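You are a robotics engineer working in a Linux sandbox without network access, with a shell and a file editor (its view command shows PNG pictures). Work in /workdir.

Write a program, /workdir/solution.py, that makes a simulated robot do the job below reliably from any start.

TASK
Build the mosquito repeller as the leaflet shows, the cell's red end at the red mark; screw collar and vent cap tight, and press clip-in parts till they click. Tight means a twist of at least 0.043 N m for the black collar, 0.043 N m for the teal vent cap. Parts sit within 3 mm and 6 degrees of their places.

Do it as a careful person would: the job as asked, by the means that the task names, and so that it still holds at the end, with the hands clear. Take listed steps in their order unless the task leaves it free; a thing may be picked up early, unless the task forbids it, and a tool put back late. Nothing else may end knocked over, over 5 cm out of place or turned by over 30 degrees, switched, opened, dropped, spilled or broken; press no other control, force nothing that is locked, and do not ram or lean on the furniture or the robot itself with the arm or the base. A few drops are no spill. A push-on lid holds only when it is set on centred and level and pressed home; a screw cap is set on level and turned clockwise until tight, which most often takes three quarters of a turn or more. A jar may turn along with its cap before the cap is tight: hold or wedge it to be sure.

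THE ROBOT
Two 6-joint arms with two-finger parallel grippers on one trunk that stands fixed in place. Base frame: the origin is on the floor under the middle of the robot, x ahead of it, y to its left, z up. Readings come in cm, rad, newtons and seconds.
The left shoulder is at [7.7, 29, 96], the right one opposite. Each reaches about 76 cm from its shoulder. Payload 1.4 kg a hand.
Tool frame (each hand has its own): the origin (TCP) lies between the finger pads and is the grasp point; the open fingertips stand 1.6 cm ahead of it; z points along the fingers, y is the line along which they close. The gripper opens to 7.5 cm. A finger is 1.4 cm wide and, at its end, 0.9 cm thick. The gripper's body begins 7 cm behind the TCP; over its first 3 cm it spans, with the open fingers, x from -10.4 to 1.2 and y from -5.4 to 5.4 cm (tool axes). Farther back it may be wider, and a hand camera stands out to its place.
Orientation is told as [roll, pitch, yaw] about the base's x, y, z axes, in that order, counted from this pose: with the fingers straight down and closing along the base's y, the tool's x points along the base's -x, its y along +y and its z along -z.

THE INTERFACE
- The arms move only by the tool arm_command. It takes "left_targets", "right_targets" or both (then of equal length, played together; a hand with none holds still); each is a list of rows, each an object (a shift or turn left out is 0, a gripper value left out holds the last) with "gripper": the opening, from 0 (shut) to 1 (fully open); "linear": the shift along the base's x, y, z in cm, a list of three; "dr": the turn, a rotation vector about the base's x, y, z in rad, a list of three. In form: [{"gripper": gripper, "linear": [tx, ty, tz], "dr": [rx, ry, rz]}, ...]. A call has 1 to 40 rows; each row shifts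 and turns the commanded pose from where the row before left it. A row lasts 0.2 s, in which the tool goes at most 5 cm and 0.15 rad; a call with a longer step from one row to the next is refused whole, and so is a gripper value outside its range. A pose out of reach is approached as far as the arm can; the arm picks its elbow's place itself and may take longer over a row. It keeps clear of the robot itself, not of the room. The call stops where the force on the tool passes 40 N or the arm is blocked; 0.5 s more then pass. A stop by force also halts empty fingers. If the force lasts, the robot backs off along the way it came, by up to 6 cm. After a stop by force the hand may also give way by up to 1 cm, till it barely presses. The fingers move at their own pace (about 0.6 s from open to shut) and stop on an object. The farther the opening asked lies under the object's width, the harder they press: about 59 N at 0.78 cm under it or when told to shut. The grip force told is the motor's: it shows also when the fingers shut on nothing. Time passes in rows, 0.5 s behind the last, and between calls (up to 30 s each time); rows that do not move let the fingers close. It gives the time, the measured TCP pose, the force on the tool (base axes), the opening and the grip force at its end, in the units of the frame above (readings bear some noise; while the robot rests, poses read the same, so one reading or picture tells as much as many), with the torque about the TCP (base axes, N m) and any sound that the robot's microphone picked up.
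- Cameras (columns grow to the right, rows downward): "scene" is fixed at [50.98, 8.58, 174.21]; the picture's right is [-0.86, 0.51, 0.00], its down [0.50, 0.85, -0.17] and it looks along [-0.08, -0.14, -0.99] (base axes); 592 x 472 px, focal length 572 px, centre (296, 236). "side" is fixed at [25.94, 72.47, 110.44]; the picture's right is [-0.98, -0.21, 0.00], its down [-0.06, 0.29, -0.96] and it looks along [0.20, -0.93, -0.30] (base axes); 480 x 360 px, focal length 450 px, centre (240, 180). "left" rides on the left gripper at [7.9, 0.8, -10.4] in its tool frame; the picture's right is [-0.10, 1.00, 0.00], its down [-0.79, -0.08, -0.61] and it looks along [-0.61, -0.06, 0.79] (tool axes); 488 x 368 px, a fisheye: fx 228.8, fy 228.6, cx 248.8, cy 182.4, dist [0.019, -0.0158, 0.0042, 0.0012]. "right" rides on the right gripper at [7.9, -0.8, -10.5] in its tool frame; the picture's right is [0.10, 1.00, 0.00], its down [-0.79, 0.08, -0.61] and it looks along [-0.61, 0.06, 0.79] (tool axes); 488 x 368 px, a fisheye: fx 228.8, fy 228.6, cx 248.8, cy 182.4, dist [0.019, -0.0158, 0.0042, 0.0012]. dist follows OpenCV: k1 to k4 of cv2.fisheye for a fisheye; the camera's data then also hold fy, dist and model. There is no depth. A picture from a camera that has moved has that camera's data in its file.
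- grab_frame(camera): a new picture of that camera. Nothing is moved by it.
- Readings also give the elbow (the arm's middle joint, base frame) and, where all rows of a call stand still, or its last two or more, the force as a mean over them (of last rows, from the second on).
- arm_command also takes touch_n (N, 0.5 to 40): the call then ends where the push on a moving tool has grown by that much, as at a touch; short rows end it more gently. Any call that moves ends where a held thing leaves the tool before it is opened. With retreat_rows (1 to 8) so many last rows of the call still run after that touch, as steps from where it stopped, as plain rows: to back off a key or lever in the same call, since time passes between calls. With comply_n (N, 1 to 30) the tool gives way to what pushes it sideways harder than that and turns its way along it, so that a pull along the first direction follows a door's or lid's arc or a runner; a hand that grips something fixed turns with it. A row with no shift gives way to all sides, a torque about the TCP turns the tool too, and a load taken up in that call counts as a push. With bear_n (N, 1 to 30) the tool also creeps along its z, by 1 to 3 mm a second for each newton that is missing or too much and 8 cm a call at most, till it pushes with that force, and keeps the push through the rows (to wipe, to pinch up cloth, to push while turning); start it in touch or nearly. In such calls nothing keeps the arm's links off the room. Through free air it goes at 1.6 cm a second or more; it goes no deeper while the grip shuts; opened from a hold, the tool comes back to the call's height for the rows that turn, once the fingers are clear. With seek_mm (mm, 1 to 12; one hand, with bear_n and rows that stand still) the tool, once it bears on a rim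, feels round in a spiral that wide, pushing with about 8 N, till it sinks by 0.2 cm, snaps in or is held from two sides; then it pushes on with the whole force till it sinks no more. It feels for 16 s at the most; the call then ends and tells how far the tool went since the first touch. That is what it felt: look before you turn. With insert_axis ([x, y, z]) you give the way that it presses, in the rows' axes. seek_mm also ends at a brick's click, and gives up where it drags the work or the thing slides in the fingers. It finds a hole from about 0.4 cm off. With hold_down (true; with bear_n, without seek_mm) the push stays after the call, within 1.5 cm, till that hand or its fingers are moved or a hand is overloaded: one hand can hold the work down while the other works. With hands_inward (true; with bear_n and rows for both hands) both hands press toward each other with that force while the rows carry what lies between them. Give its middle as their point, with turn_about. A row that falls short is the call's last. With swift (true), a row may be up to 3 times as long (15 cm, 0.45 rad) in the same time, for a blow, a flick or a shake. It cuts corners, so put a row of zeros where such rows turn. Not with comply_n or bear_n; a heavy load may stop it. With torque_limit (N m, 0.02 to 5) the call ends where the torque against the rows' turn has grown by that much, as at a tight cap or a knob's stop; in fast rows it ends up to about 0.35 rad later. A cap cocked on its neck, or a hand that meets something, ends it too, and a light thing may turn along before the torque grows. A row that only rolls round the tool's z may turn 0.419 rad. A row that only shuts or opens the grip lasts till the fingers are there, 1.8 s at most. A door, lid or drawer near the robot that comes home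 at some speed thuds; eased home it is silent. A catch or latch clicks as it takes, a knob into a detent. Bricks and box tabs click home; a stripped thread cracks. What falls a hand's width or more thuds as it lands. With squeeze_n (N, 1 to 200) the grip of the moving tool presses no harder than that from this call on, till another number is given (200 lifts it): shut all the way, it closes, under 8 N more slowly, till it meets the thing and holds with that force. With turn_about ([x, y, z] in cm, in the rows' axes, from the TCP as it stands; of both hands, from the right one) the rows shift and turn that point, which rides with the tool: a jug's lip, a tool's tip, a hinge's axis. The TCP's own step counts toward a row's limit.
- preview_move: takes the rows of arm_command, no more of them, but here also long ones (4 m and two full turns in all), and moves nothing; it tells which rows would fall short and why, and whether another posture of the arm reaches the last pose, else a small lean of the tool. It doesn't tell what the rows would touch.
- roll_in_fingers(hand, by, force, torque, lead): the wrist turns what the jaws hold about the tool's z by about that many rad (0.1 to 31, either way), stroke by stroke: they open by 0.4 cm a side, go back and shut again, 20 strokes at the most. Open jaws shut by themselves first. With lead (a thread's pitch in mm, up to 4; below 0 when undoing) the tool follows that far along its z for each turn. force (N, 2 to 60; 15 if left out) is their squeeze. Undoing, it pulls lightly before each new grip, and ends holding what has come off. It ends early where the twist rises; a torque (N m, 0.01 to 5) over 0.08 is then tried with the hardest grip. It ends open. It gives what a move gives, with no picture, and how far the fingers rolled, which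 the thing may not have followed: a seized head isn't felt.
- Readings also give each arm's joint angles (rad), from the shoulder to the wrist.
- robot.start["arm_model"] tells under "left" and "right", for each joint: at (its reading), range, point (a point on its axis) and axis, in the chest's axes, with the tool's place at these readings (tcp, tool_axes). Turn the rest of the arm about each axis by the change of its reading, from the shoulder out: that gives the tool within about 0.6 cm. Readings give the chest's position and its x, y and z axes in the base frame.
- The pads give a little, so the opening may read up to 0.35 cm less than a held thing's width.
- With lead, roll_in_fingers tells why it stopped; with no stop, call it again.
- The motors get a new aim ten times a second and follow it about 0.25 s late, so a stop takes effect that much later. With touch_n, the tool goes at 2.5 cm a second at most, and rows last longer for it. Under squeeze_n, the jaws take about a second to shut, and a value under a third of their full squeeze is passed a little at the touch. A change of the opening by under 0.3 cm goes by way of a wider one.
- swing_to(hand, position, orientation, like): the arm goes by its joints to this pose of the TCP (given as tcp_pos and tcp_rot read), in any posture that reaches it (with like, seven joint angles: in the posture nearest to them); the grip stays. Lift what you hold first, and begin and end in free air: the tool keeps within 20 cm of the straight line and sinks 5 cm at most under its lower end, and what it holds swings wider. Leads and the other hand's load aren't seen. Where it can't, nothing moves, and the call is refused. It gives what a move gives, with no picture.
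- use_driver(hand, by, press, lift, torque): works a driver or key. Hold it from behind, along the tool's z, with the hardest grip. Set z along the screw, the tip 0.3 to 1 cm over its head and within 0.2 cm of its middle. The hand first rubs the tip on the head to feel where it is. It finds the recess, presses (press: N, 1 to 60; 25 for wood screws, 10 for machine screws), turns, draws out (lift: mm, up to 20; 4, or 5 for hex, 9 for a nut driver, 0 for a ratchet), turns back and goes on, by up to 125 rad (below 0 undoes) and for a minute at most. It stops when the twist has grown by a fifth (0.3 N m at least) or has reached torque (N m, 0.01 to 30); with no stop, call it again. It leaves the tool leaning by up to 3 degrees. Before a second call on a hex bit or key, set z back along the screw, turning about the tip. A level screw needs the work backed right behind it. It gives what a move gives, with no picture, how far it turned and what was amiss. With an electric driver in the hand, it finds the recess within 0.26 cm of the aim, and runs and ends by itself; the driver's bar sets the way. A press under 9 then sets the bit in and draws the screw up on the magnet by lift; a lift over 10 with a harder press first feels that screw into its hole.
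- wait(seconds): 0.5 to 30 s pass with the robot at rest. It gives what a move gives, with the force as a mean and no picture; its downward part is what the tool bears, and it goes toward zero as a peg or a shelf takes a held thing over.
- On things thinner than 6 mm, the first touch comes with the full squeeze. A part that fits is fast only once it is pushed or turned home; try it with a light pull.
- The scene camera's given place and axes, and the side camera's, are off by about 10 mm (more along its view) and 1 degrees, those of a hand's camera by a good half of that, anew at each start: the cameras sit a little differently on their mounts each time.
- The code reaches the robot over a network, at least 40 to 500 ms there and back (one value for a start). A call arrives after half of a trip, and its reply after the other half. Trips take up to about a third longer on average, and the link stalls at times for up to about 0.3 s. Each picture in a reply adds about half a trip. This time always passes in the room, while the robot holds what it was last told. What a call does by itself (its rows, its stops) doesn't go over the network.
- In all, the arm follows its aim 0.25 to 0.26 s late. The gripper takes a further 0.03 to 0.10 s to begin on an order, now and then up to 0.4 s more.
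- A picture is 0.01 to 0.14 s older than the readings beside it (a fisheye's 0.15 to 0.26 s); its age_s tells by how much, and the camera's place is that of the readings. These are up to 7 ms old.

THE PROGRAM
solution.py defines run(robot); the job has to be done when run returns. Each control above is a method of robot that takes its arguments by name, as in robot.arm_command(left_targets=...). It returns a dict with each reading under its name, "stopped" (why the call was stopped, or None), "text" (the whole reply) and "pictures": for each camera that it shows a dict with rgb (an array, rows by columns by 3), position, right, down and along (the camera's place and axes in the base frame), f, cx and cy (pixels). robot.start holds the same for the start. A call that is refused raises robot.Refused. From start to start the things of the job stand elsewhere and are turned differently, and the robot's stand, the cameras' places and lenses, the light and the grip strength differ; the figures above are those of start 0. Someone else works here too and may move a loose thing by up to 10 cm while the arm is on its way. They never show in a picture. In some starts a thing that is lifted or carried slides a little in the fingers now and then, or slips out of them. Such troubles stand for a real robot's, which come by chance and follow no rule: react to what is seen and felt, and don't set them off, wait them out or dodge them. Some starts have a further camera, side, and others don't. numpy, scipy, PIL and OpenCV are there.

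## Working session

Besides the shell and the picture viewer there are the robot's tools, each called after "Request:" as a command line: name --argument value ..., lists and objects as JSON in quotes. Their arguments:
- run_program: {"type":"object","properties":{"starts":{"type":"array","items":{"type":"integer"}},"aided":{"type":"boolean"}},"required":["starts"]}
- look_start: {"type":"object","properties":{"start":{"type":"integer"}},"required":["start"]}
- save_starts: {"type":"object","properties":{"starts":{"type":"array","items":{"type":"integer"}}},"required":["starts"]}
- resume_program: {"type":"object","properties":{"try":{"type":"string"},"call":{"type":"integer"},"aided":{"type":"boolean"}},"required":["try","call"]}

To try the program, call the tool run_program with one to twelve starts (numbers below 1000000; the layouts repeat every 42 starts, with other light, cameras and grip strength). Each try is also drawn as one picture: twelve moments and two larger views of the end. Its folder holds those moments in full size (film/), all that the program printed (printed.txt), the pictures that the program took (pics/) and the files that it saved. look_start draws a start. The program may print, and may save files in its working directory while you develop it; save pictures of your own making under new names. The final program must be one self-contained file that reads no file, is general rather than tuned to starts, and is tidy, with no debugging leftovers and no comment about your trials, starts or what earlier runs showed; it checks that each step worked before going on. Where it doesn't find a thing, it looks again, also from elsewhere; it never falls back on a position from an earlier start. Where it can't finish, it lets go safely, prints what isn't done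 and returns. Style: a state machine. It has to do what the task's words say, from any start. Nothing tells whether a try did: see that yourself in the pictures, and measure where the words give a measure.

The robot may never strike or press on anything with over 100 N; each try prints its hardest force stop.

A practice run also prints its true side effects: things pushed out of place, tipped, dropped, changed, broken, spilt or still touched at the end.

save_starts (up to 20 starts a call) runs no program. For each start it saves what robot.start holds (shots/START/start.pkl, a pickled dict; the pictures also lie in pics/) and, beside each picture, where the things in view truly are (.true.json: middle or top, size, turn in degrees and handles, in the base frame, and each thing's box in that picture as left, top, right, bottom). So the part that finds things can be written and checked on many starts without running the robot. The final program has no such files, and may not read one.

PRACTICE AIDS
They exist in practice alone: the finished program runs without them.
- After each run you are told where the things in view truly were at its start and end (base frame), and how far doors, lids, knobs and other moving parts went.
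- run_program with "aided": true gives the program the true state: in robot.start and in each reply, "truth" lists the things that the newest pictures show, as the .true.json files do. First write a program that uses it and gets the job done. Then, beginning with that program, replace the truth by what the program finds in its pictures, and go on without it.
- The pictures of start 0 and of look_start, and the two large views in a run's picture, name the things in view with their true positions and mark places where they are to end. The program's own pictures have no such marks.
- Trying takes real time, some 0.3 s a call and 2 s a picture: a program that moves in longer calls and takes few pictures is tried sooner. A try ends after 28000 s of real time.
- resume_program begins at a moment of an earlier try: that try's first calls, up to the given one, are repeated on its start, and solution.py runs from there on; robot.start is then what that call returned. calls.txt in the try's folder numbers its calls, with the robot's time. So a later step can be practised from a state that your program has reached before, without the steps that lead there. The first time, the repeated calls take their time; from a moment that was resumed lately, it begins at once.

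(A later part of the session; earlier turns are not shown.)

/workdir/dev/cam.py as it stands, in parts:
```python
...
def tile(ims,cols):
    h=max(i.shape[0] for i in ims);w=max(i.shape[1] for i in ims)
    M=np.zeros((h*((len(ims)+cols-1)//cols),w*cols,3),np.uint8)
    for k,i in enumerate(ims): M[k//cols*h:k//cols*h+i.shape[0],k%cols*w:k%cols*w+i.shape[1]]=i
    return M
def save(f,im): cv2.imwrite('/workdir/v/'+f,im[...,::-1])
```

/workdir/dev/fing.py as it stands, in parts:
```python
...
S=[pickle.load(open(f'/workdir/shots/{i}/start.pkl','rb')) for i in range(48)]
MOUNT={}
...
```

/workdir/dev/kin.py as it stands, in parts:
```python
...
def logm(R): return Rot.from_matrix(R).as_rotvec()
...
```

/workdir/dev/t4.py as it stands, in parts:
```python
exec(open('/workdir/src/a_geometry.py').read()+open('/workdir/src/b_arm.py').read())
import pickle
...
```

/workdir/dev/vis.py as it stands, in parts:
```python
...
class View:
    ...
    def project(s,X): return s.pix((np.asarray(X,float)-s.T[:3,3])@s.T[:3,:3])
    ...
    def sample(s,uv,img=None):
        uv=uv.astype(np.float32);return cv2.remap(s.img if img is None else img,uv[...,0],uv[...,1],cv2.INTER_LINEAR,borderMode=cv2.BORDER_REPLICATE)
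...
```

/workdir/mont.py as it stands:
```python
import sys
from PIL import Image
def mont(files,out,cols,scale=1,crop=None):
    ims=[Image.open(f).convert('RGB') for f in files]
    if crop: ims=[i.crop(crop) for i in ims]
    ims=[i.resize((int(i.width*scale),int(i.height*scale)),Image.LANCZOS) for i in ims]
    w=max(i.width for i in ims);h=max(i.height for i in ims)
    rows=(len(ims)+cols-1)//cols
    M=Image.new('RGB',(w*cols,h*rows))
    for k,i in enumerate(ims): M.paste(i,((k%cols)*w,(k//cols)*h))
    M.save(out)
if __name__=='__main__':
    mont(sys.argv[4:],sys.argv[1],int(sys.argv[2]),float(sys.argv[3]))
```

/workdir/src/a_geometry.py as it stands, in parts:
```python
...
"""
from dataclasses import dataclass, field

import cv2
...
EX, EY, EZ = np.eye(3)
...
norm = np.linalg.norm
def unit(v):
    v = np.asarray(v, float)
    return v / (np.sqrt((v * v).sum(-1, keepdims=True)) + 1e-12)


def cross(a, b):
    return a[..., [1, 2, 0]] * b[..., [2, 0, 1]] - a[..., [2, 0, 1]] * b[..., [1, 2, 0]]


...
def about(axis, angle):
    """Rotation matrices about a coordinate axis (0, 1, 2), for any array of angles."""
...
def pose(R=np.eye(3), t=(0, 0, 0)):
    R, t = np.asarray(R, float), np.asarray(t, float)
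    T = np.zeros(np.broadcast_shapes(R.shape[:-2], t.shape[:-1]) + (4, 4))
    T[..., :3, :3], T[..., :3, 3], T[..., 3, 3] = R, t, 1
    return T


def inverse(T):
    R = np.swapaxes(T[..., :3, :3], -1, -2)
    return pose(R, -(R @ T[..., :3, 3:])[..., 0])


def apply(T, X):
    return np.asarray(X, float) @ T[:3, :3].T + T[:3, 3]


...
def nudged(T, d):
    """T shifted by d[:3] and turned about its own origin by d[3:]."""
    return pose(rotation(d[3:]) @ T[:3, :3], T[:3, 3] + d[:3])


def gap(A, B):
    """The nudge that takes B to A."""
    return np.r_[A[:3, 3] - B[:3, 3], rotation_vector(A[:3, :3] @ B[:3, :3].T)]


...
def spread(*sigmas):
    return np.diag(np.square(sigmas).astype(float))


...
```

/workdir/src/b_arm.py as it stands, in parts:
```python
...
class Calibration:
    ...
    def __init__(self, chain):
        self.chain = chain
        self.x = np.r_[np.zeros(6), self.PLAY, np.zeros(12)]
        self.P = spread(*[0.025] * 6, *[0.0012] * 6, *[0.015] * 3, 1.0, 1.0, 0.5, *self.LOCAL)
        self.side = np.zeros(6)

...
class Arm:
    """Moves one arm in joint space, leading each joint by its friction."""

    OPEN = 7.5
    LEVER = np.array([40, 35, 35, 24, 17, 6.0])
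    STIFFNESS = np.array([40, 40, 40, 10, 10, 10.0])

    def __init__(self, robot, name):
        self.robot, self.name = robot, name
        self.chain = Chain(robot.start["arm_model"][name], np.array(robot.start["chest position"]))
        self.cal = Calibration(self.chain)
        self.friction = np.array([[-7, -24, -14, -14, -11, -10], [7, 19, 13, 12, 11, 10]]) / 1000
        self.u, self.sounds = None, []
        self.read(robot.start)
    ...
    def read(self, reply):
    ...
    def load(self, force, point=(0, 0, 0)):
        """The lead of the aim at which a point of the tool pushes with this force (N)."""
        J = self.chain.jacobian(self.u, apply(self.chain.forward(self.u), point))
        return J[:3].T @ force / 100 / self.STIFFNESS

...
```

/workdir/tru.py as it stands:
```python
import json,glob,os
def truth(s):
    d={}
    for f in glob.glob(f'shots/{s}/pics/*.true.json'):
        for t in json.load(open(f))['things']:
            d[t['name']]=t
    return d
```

View /workdir/start0/pics/000_scene.png

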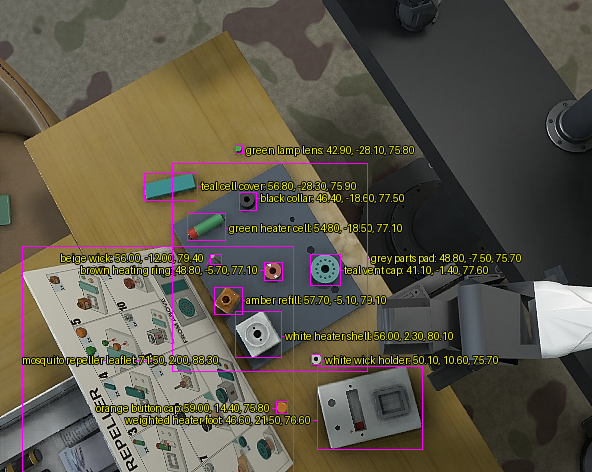

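View /workdir/start0/pics/000_left.png

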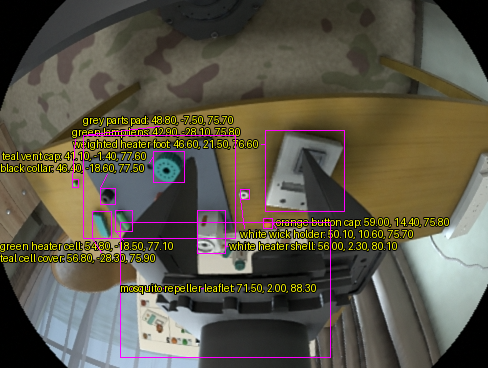

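```bash
cd /workdir; df -h . | tail -1; ls shots/1/pics; python3 mont.py v/a.png 7 0.42 $(for i in $(seq 0 41); do ls shots/$i/pics/*scene.png; done); python3 - <<'E'
from tru import truth
import collections
c=collections.Counter()
for s in range(48):
    for n in truth(s): c[n]+=1
print(c)
E
```

```text
/dev/vda        252G  1.7G   80G   3% /
000_left.json
000_left.png
000_left.true.json
000_right.json
000_right.png
000_right.true.json
000_scene.json
000_scene.png
000_scene.true.json
000_side.json
000_side.png
000_side.true.json
Counter({'weighted heater foot': 48, 'green heater cell': 48, 'amber refill': 48, 'beige wick': 48, 'teal cell cover': 48, 'white wick holder': 48, 'black collar': 48, 'white heater shell': 48, 'brown heating ring': 48, 'teal vent cap': 48, 'orange button cap': 48, 'green lamp lens': 48, 'grey parts pad': 48, 'mosquito repeller leaflet': 37})
```

View /workdir/v/a.png

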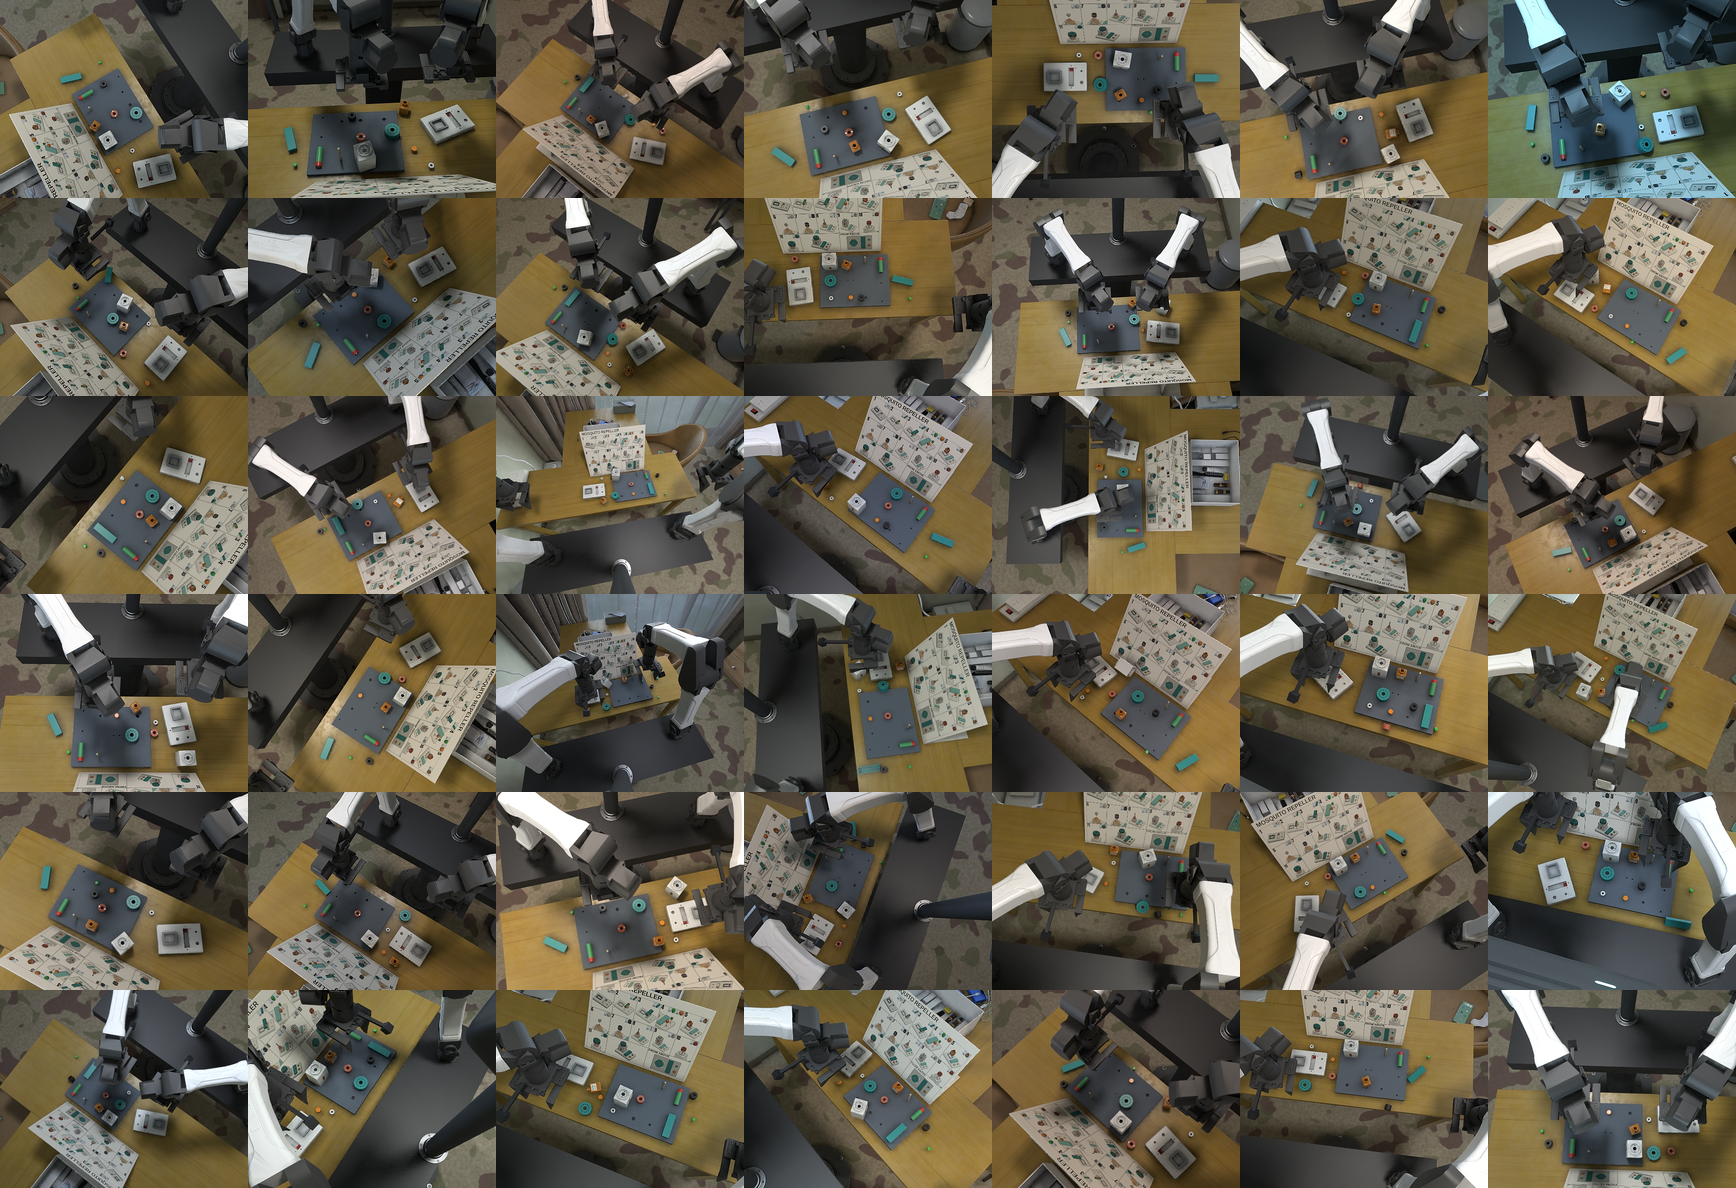

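```bash
cd /workdir/dev; export OMP_NUM_THREADS=1 OPENBLAS_NUM_THREADS=1; cat > t5.py <<'E'
from loc import *
import pickle
run='006_start7'
W=load(run);C=pickle.load(open(f'/workdir/runs/{run}/cams2.pkl','rb'));O=pickle.load(open(f'/workdir/runs/{run}/objs.pkl','rb'))
print(type(C),type(O),O.keys() if hasattr(O,'keys') else '')
ims=[]
for k,c,size in(('foot',(0,0,2),11),('cell',(0,0,3.2),5),('refill',(0,0,2.7),4.5),('shell',(0,0,3.7),6),('ring',(0,0,1.1),2.5),('wick',(0,0,4.5),5.5)):
    X=app(O[k],c);L=[]
    for i in range(44):
        try: T=C[i]
        except: continue
        if T is None: continue
        v=View(W[i]);v.T=T;uv=v.project(X)
        if 30<uv[1]<150 and 70<uv[0]<420: L.append((np.linalg.norm(X-T[:3,3]),i,v))
    L.sort(key=lambda a:a[0])
    for d,i,v in L[:8:2]:
        z=unit(X-v.T[:3,3]);r=unit(np.cross(z,EZ));dn=np.cross(z,r)
        a,b=np.meshgrid(np.linspace(-size,size,270),np.linspace(-size,size,270))
        ims.append(v.sample(v.project(X+a[...,None]*r+b[...,None]*dn),v.rgb))
    while len(ims)%4: ims.append(ims[-1]*0)
save('a.png',tile([ims[j*4+i] for i in range(4) for j in range(6)],6))
E
python3 t5.py
```

```text
<class 'list'> <class 'dict'> dict_keys(['foot', 'cell', 'refill', 'wick', 'holder', 'collar', 'shell', 'ring', 'cap', 'button', 'lens', 'pad'])Traceback (most recent call last):
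  File "/workdir/dev/t5.py", line 13, in <module>
    v=View(W[i]);v.T=T;uv=v.project(X)
                          ~~~~~~~~~^^^
  File "/workdir/dev/vis.py", line 91, in project
    def project(s,X): return s.pix((np.asarray(X,float)-s.T[:3,3])@s.T[:3,:3])
                                                        ~~~^^^^^^
TypeError: tuple indices must be integers or slices, not tuple
```

View /workdir/v/a.png

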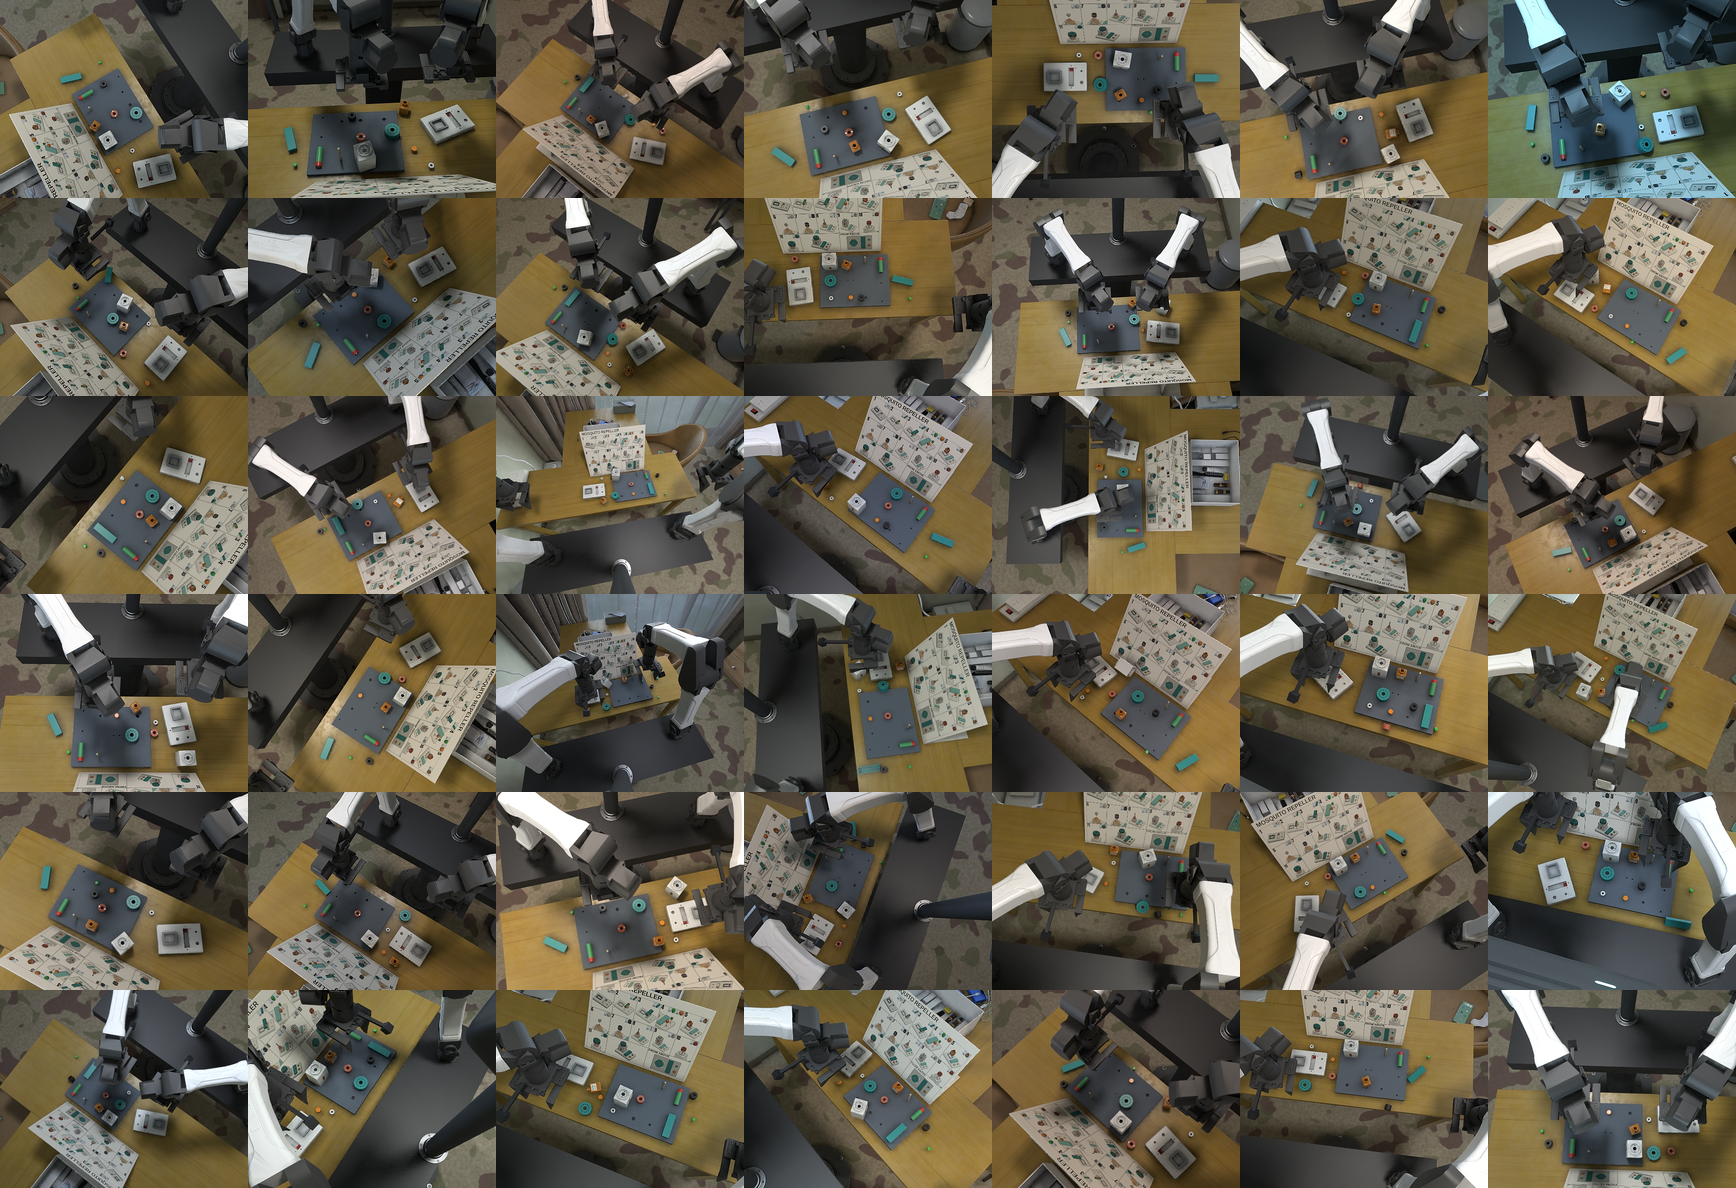

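```bash
cd /workdir/dev; export OMP_NUM_THREADS=1 OPENBLAS_NUM_THREADS=1; sed -i 's/try: T=C\[i\]/try: T=[c for c in C[i] if np.shape(c)==(4,4)][0]/; s/a.png/b.png/' t5.py; python3 t5.py
```

```text
<class 'list'> <class 'dict'> dict_keys(['foot', 'cell', 'refill', 'wick', 'holder', 'collar', 'shell', 'ring', 'cap', 'button', 'lens', 'pad'])
```

View /workdir/v/b.png

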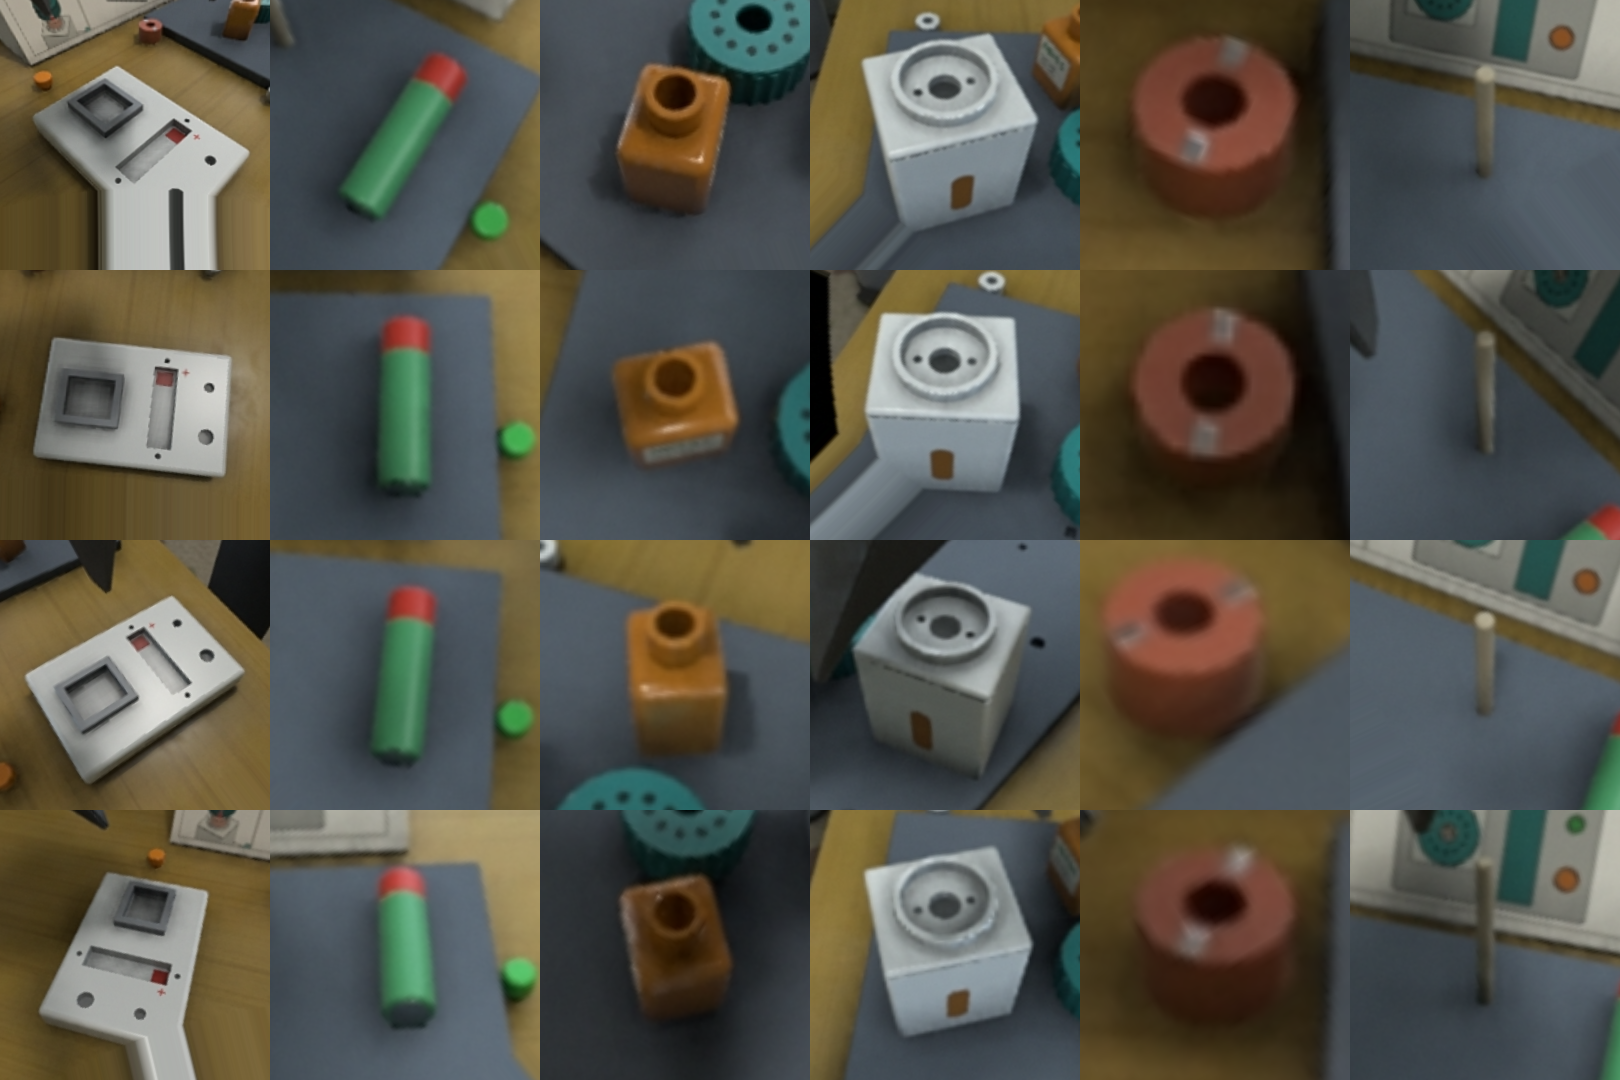

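```bash
cd /workdir; cat > src/c_shapes.py <<'E'


# ---------------------------------------------------------------- shapes

CREASE, ROUNDED, DARK, MARK, SIDE = range(5)
WOOD, SLATE, WHITE, BLACK, TEAL, GREEN, LIME, RED, ORANGE, AMBER, BROWN, BEIGE, GREY = range(13)
UNKNOWN = -1


class Shape:
    """A model made of boxes and drums: edges to fit, solids that hide, and coloured skin."""

    def __init__(self, colour, step):
        self.colour, self.step = colour, step
        self.edges, self.skin = np.zeros((0, 17)), np.zeros((0, 8))
        self.solids, self.hulls = [], []

    def spaced(self, length, step):
        n = max(2, round(length / step))
        return (np.arange(n) + 0.5) / n

    def circle(self, radius, step):
        n = max(12, 4 * round(1.57 * radius / step))
        return about(2, (np.arange(n) + 0.5) * 2 * np.pi / n)[..., 0]

    def edge(self, points, along, face_a, face_b, outward, kind, bulge=0.0):
        columns = [np.broadcast_to(v, points.shape) for v in (points, along, face_a, face_b, outward)]
        self.edges = np.vstack([self.edges, np.hstack(columns + [[[kind, bulge]] * len(points)])])

    def line(self, a, b, *rest):
        self.edge(a + np.outer(self.spaced(norm(b - a), self.step), b - a), unit(b - a), *rest)

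    def cover(self, points, normals, area, colour):
        colour = self.colour if colour is None else colour
        rest = [[area / len(points), colour]] * len(points)
        self.skin = np.vstack([self.skin, np.hstack([points, np.broadcast_to(normals, points.shape), rest])])

    def solid(self, normals, offsets, hull):
        self.solids.append((normals, offsets))
        self.hulls.append(hull)
        self.corners = np.vstack(self.hulls)
        self.middle = (self.corners.min(0) + self.corners.max(0)) / 2
        self.radius = norm(self.corners - self.middle, axis=1).max()
        outside = self.skin[:, :3] + 0.02 * self.skin[:, 3:6]
        self.skin = self.skin[~np.any([(outside @ N.T < b).all(1) for N, b in self.solids], 0)]
        return self

    def box(self, low, high, rounding=0.0, colour=None):
        low, high, axes = np.array(low, float), np.array(high, float), np.eye(3)
        centre, half = (low + high) / 2, (high - low) / 2
        inner = axes * (half - rounding)
        for k in range(3):
            i, j = (k + 1) % 3, (k + 2) % 3
            for a in (-1, 1):
                for b in (-1, 1):
                    middle = centre + a * inner[i] + b * inner[j]
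                    self.line(middle - inner[k], middle + inner[k], a * axes[i], b * axes[j],
                              unit(a * axes[i] + b * axes[j]), ROUNDED if rounding else CREASE, rounding)
                s, t = np.meshgrid(*(2 * self.spaced(half[m], self.step) - 1 for m in (i, j)))
                points = centre + a * half[k] * axes[k] + np.outer(s, inner[i]) + np.outer(t, inner[j])
                self.cover(points, a * axes[k], 4 * half[i] * half[j], colour)
        signs = np.array(np.meshgrid(*[(-1, 1)] * 3)).reshape(3, -1).T
        return self.solid(np.vstack([axes, -axes]), np.r_[high, -low] - 0.35 * rounding, centre + signs * half)

    def drum(self, radius, bottom, top, x=0.0, y=0.0, ends=(True, True), colour=None):
        centre, rim = np.array([x, y, 0.0]), self.circle(radius, self.step)
        for z, up, shown in zip((bottom, top), (-1, 1), ends):
            self.line(centre + bottom * EZ, centre + top * EZ, EZ, EZ, up * EZ, SIDE, radius)
            if shown:
                self.edge(centre + z * EZ + radius * rim, cross(EZ, rim), rim, up * EZ, unit(rim + up * EZ), CREASE)
                rings = radius * self.spaced(radius, 2 * self.step)
                disc = np.vstack([r * self.circle(r, 2 * self.step) for r in rings])
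                self.cover(centre + z * EZ + disc, up * EZ, np.pi * radius ** 2, colour)
        rim, levels = self.circle(radius, 2 * self.step), self.spaced(top - bottom, 2 * self.step)
        for level in levels:
            self.cover(centre + radius * rim + (bottom + level * (top - bottom)) * EZ, rim,
                       2 * np.pi * radius * (top - bottom) / len(levels), colour)
        rim = self.circle(1, 0.4)
        return self.solid(np.vstack([rim, EZ, -EZ]), np.r_[rim @ centre + 0.98 * radius, top, -bottom],
                          np.vstack([centre + radius * rim + z * EZ for z in (bottom, top)]))

    def hole(self, radius, z, x=0.0, y=0.0, up=1, kind=DARK):
        centre, rim = np.array([x, y, z]), self.circle(radius, min(self.step, 0.2))
        self.edge(centre + radius * rim, cross(EZ, rim), up * EZ, up * EZ, rim, kind)
        self.skin[norm(self.skin[:, :3] - centre, axis=1) < radius + 0.05, 7] = UNKNOWN
        return self

    def patch(self, centre, u, v, kind=None, colour=UNKNOWN):
        """A rectangle with half sides u and v on the face whose normal is u x v."""
        centre, u, v = (np.array(a, float) for a in (centre, u, v))
        normal, offset = unit(cross(u, v)), self.skin[:, :3] - centre
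        self.skin = self.skin[(np.abs(offset @ normal) > 0.02) | (np.abs(offset @ u) > u @ u + 0.05)
                              | (np.abs(offset @ v) > v @ v + 0.05)]
        s, t = np.meshgrid(*(1.5 * self.spaced(norm(a), self.step) - 0.75 for a in (u, v)))
        self.cover(centre + np.outer(s, u) + np.outer(t, v), normal, 4 * norm(u) * norm(v), colour)
        for a, b in ((u, v), (v, u), (-u, v), (-v, u)) if kind is not None else ():
            self.line(centre + a - b, centre + a + b, normal, normal, unit(a), kind)
        return self

    def outline(self, eye):
        """The edge points that show from eye, their directions, outward normals and kinds."""
        points, along, face_a, face_b, outward = (self.edges[:, k:k + 3] for k in range(0, 15, 3))
        kind, bulge = self.edges[:, 15], self.edges[:, 16:]
        ray = unit(eye - points)
        a, b = (face_a * ray).sum(1), (face_b * ray).sum(1)
        side = unit(cross(along, ray))
        side *= np.where(kind == SIDE, outward[:, 2], np.sign((side * outward).sum(1)))[:, None]
        sine = np.minimum(bulge / norm(eye - points, axis=1, keepdims=True), 0.9)
        points = points + bulge * (side * np.sqrt(1 - sine ** 2) + ray * sine)
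        rim = (a * b < 0) | (kind == SIDE)
        shown = np.where((kind == ROUNDED) | (kind == SIDE), rim, np.maximum(a, b) > np.where(kind == CREASE, 0.04, 0.2))
        shown &= np.abs((along * ray).sum(1)) < 0.97
        shown[shown] = ~self.hides(points[shown] + 0.04 * (side * rim[:, None])[shown], eye)
        return points[shown], along[shown], side[shown], kind[shown]

    def hides(self, points, eye):
        hidden = np.zeros(len(points), bool)
        for normals, offsets in self.solids:
            rate = (eye - points) @ normals.T + 1e-9
            t = (offsets - 0.03 - points @ normals.T) / rate
            hidden |= np.where(rate < 0, t, 0).max(1) < np.where(rate > 0, t, 1).min(1)
        return hidden


FOOT_TOP, SOCKET_X, BAY_X, LAMP_X = 2.42, -3.56, 2.25, 5.855
PAD_HALF, PAD_TOP = np.array([11.2, 14.5]), 1.4

SHAPES = {
    "pad": Shape(SLATE, 0.6).box((*-PAD_HALF, 0), (*PAD_HALF, PAD_TOP)),
    "foot": Shape(WHITE, 0.4).box((-7.6, -5, 0), (7.6, 5, FOOT_TOP), 0.4)
    .box((SOCKET_X - 2.44, -2.13, FOOT_TOP - 0.2), (SOCKET_X + 2.44, 2.13, 3.2), colour=GREY)
    .patch((SOCKET_X, 0, 3.2), (1.86, 0, 0), (0, 1.57, 0), MARK)
    .patch((BAY_X, 0, FOOT_TOP), (0.96, 0, 0), (0, 3.31, 0), DARK)
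    .hole(0.19, FOOT_TOP, BAY_X, 3.91).hole(0.19, FOOT_TOP, BAY_X, -3.91)
    .hole(0.385, FOOT_TOP, LAMP_X, 2).hole(0.59, FOOT_TOP, LAMP_X, -2),
    "cell": Shape(GREEN, 0.25).drum(0.9, 0, 5.2, ends=(True, False)).drum(0.9, 5.2, 6.4, ends=(False, True), colour=RED)
    .hole(0.8, 0, up=-1, kind=MARK),
    "cover": Shape(TEAL, 0.3).box((-1.35, -4.4, 0.6), (1.35, 4.4, 1.9)),
    "lens": Shape(LIME, 0.15).drum(0.6, 0.82, 1.6).drum(0.33, 0, 0.82, ends=(True, False)),
    "button": Shape(ORANGE, 0.15).drum(0.84, 0.78, 1.6).drum(0.52, 0, 0.78, ends=(True, False)),
    "refill": Shape(AMBER, 0.25).box((-1.8, -1.5, 0), (1.8, 1.5, 4.26), 0.46).drum(0.9, 4.2, 5.4).hole(0.567, 5.4)
    .patch((0, -1.5, 2.2), (1.25, 0, 0), (0, 0, 1.0), colour=WHITE),
    "holder": Shape(WHITE, 0.15).drum(0.84, 1.0, 1.4).drum(0.54, 0, 1.0, ends=(True, False)).hole(0.335, 1.4),
    "collar": Shape(BLACK, 0.2).drum(1.29, 0, 2.2).hole(0.48, 2.2),
    "wick": Shape(BEIGE, 0.3).drum(0.35, 0, 8.5),
    "shell": Shape(WHITE, 0.3).box((-2.8, -2.5, 0), (2.8, 2.5, 6.83), 0.12).drum(1.98, 6.8, 7.4).hole(1.69, 7.4, kind=MARK)
    .patch((0, -2.5, 2.7), (0.48, 0, 0), (0, 0, 1.2), colour=AMBER),
    "ring": Shape(BROWN, 0.2).drum(1.42, 0.42, 2.2).hole(0.53, 2.2),
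    "cap": Shape(TEAL, 0.25).drum(2.44, 0, 2.4).hole(0.64, 2.4),
}
E
cat > src/d_vision.py <<'E'


# ---------------------------------------------------------------- fitting shapes to pictures

class Thing:
    """A shape with a pose and its covariance; a fitted part rides on its base."""

    def __init__(self, name, T, cov=None, base=None):
        self.name, self.shape, self.local, self.cov, self.base = name, SHAPES[name], T, cov, base

    @property
    def T(self):
        return self.local if self.base is None else self.base.T @ self.local

    @T.setter
    def T(self, T):
        self.local, self.base = T, None

    @property
    def middle(self):
        return apply(self.T, self.shape.middle)


class View:
    """A picture, with the camera's pose and the pixels that the hand itself covers."""

    def __init__(self, picture, T=None, cov=None):
        self.image = cv2.GaussianBlur(picture["rgb"].astype(np.float32), (0, 0), 0.6)
        self.focal = np.array([picture["f"], picture.get("fy", picture["f"])])
        self.centre = np.array([picture["cx"], picture["cy"]]) - 0.5
        self.dist = picture["dist"] if picture.get("model") == "fisheye" else None
        u, _, v = np.linalg.svd(np.array([picture["right"], picture["down"], picture["along"]]).T)
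        self.T, self.cov = pose(u @ v, picture["position"]) if T is None else T, cov
        self.free = np.pad(np.ones(np.array(self.image.shape[:2]) - 8, np.uint8), 4)
        if self.dist is not None:
            self.free *= cv2.circle(np.zeros_like(self.free), self.centre.astype(int), 238, 1, -1)
        self.white = np.ones(3)

    @property
    def eye(self):
        return self.T[:3, 3]

    def moved(self, T):
        view = copy(self)
        view.T = T
        return view

    def project(self, X):
        X = (np.asarray(X, float) - self.eye) @ self.T[:3, :3]
        if self.dist is None:
            return self.centre + self.focal * X[..., :2] / np.maximum(X[..., 2:], 1e-3)
        r = np.hypot(X[..., 0], X[..., 1]) + 1e-9
        angle = np.arctan2(r, X[..., 2])
        s, k = np.minimum(angle * angle, 2.5), self.dist
        angle *= 1 + s * (k[0] + s * (k[1] + s * (k[2] + s * k[3])))
        return self.centre + self.focal * X[..., :2] * (angle / r)[..., None]

    def sample(self, uv, image=None):
        image = self.image if image is None else image
        flat = np.zeros((-(-uv.size // 1024) * 512 + 512, 2), np.float32)
        flat[:uv.size // 2] = uv.reshape(-1, 2)
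        values = cv2.remap(image, flat.reshape(-1, 512, 2), None, cv2.INTER_LINEAR)
        return values.reshape(len(flat), -1)[:uv.size // 2].reshape(uv.shape[:-1] + image.shape[2:])

    def shows(self, uv):
        return self.sample(uv, self.free) > 0

    def unhidden(self, X, others):
        clear, rays = np.ones(len(X), bool), unit(X - self.eye)
        for other in others:
            to = other.middle - self.eye
            near = np.flatnonzero(clear & ((rays @ to) ** 2 > to @ to - other.shape.radius ** 2))
            if len(near):
                back = inverse(other.T)
                clear[near] = ~other.shape.hides(apply(back, X[near]), apply(back, self.eye))
        return clear

    def contour(self, thing, scene):
        """Visible edge points of a thing: in space, in the picture, their normals and kinds."""
        T = thing.T
        points, along, side, kind = thing.shape.outline(apply(inverse(T), self.eye))
        X = apply(T, points)
        uv = self.project(X + 0.01 * np.stack([0 * X, along @ T[:3, :3].T, side @ T[:3, :3].T]))
        keep = self.shows(uv[0])
        keep[keep] = self.unhidden(X[keep], [o for o in scene if o.name != thing.name])
        normal = unit(uv[1] - uv[0])[:, ::-1] * [1, -1]
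        normal *= np.sign((normal * (uv[2] - uv[0])).sum(1))[:, None]
        return X[keep], uv[0, keep], normal[keep], kind[keep]

    def find_edges(self, uv, normal, kind, reach):
        """How far along each normal the picture's edge lies (px), and how distinct it is."""
        s = np.arange(-reach - 0.5, reach + 0.6, 0.5)
        line = uv[:, None] + s[:, None] * normal[:, None]
        tangent = normal[:, None, ::-1] * [1, -1]
        colours = self.sample(np.stack([line - tangent, line, line + tangent])).mean(0)
        change = colours[:, 2:] - colours[:, :-2]
        light = change.mean(2)
        g = np.sqrt(light ** 2 + 1.5 * ((change - light[..., None]) ** 2).sum(2))
        g, s = np.where((kind == DARK)[:, None], np.maximum(light, 0), g), s[1:-1]
        peak = (g[:, 1:-1] >= g[:, :-2]) & (g[:, 1:-1] > g[:, 2:])
        j = (peak * np.sqrt(g[:, 1:-1]) * np.exp(-0.5 * (s[1:-1] / (0.6 * reach)) ** 2)).argmax(1)
        i = np.arange(len(g))
        a, b, c = g[i, j], g[i, j + 1], g[i, j + 2]
        offset = s[j + 1] + 0.5 * np.clip(0.5 * (a - c) / np.minimum(a - 2 * b + c, -1e-6), -1, 1)
        return offset, peak[i, j] * b * b / (b * b + 16)

    def slope(self, X, normal):
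        """Pixels along each normal for each cm that X moves."""
        uv = self.project(X + 0.01 * np.vstack([np.zeros(3), np.eye(3)])[:, None])
        return ((uv[1:] - uv[0]) * normal).sum(2).T / 0.01

    def skin(self, thing, scene):
        """Visible skin points of a thing: pixels, colours and the area of each (px)."""
        skin, eye = thing.shape.skin, apply(inverse(thing.T), self.eye)
        to = eye - skin[:, :3]
        facing = (skin[:, 3:6] * unit(to)).sum(1)
        X = apply(thing.T, skin[:, :3])
        uv = self.project(X)
        keep = (facing > 0.15) & (skin[:, 7] != UNKNOWN) & self.shows(uv)
        keep[keep] = ~thing.shape.hides(skin[keep, :3] + 0.04 * skin[keep, 3:6], eye)
        keep[keep] = self.unhidden(X[keep], [o for o in scene if o.name != thing.name])
        area = skin[:, 6] * facing * self.focal.prod() / (to * to).sum(1)
        return uv[keep], skin[keep, 7].astype(int), area[keep]


def adjust(views, things, free, scene, reaches):
    """Moves the free views and things until the things' edges lie on those in the pictures.

    Their covariances serve as priors and are updated. Returns, for each thing, how many
    of its edge points were matched and how many were in view.
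    """
    slots = {id(m): np.arange(6) + 6 * k for k, m in enumerate(free)}
    priors = [(m.T, np.linalg.inv(m.cov)) for m in free]
    for reach in reaches:
        H, b = np.zeros((6 * len(free),) * 2), np.zeros(6 * len(free))
        for m, (T, information) in zip(free, priors):
            H[np.ix_(*[slots[id(m)]] * 2)], b[slots[id(m)]] = information, information @ gap(T, m.T)
        matches = {thing.name: np.zeros(2) for thing in things}
        for view, thing in product(views, things):
            X, uv, normal, kind = view.contour(thing, scene)
            if len(X) < 3:
                continue
            offset, weight = view.find_edges(uv, normal, kind, reach)
            matches[thing.name] += (weight * np.exp(-offset ** 2)).sum(), len(X)
            movers = [(m, sign) for m, sign in ((thing.base or thing, 1), (view, -1)) if id(m) in slots]
            if movers:
                slope = view.slope(X, normal)
                J = np.hstack([sign * np.c_[slope, cross(X - m.T[:3, 3], slope)] for m, sign in movers])
                weight /= (1 + (offset / (0.25 * reach)) ** 2) * (0.25 * reach) ** 2
                at = np.concatenate([slots[id(m)] for m, _ in movers])
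                H[np.ix_(at, at)] += J.T @ (J * weight[:, None])
                b[at] += J.T @ (weight * offset)
        cov = np.linalg.inv(H)
        for m in free:
            m.T, m.cov = nudged(m.T, cov[slots[id(m)]] @ b), cov[np.ix_(*[slots[id(m)]] * 2)]
    return matches
E
python3 - <<'E'
s=open('src/a_geometry.py').read()
s=s.replace("from dataclasses import dataclass, field\n","from copy import copy\nfrom dataclasses import dataclass, field\nfrom itertools import product\n")
open('src/a_geometry.py','w').write(s)
s=open('src/b_arm.py').read()
s=s.replace("STIFFNESS = np.array([40, 40, 40, 10, 10, 10.0])","STIFFNESS = np.array([80, 80, 80, 10, 10, 10.0])")
s=s.replace("self.P = spread(*[0.025] * 6, *[0.0012] * 6, *[0.015] * 3, 1.0, 1.0, 0.5, *self.LOCAL)","self.P = spread(*[0.03] * 6, *[0.0012] * 6, *[0.015] * 3, 2.5, 2.5, 0.5, *self.LOCAL)")
open('src/b_arm.py','w').write(s)
E
cd dev; python3 - <<'E'
from fing import *
for h in MOUNT: print(h,MOUNT[h][:3,3].round(3),logm(MOUNT[h][:3,:3]).round(4))
import numpy as np
for h in MOUNT:
    A=np.array([np.r_[s[h+'_tcp_pos'],s[h+'_tcp_rot']] for s in S]);print(h,A.min(0),A.max(0))
print(S[0]['pictures']['left'].keys(),[k for k in S[0]])
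E
```

```text
left [  7.91   0.78 -10.56] [-0.5  -0.55  1.6 ]
right [  7.92  -0.77 -10.5 ] [-0.53 -0.48  1.42]
left [24.77  4.25 96.91 -0.02 -0.01 -0.01] [ 36.76  42.26 102.72   0.01   0.02   0.01]
right [ 23.12 -49.59  96.95  -0.01  -0.03  -0.01] [ 36.27  -4.67 102.72   0.01   0.02   0.02]
dict_keys(['position', 'right', 'down', 'along', 'f', 'cx', 'cy', 'fy', 'dist', 'model', 'age_s', 'rgb']) ['stopped', 'text', 'clock', 'left_tcp_pos', 'left_tcp_rot', 'left_ft_force', 'left_ft_torque', 'left_gripper_width', 'left_grasp_force', 'left_joint angles', 'left_elbow', 'right_tcp_pos', 'right_tcp_rot', 'right_ft_force', 'right_ft_torque', 'right_gripper_width', 'right_grasp_force', 'right_joint angles', 'right_elbow', 'chest position', 'chest axes', 'pictures', 'arm_model']
```

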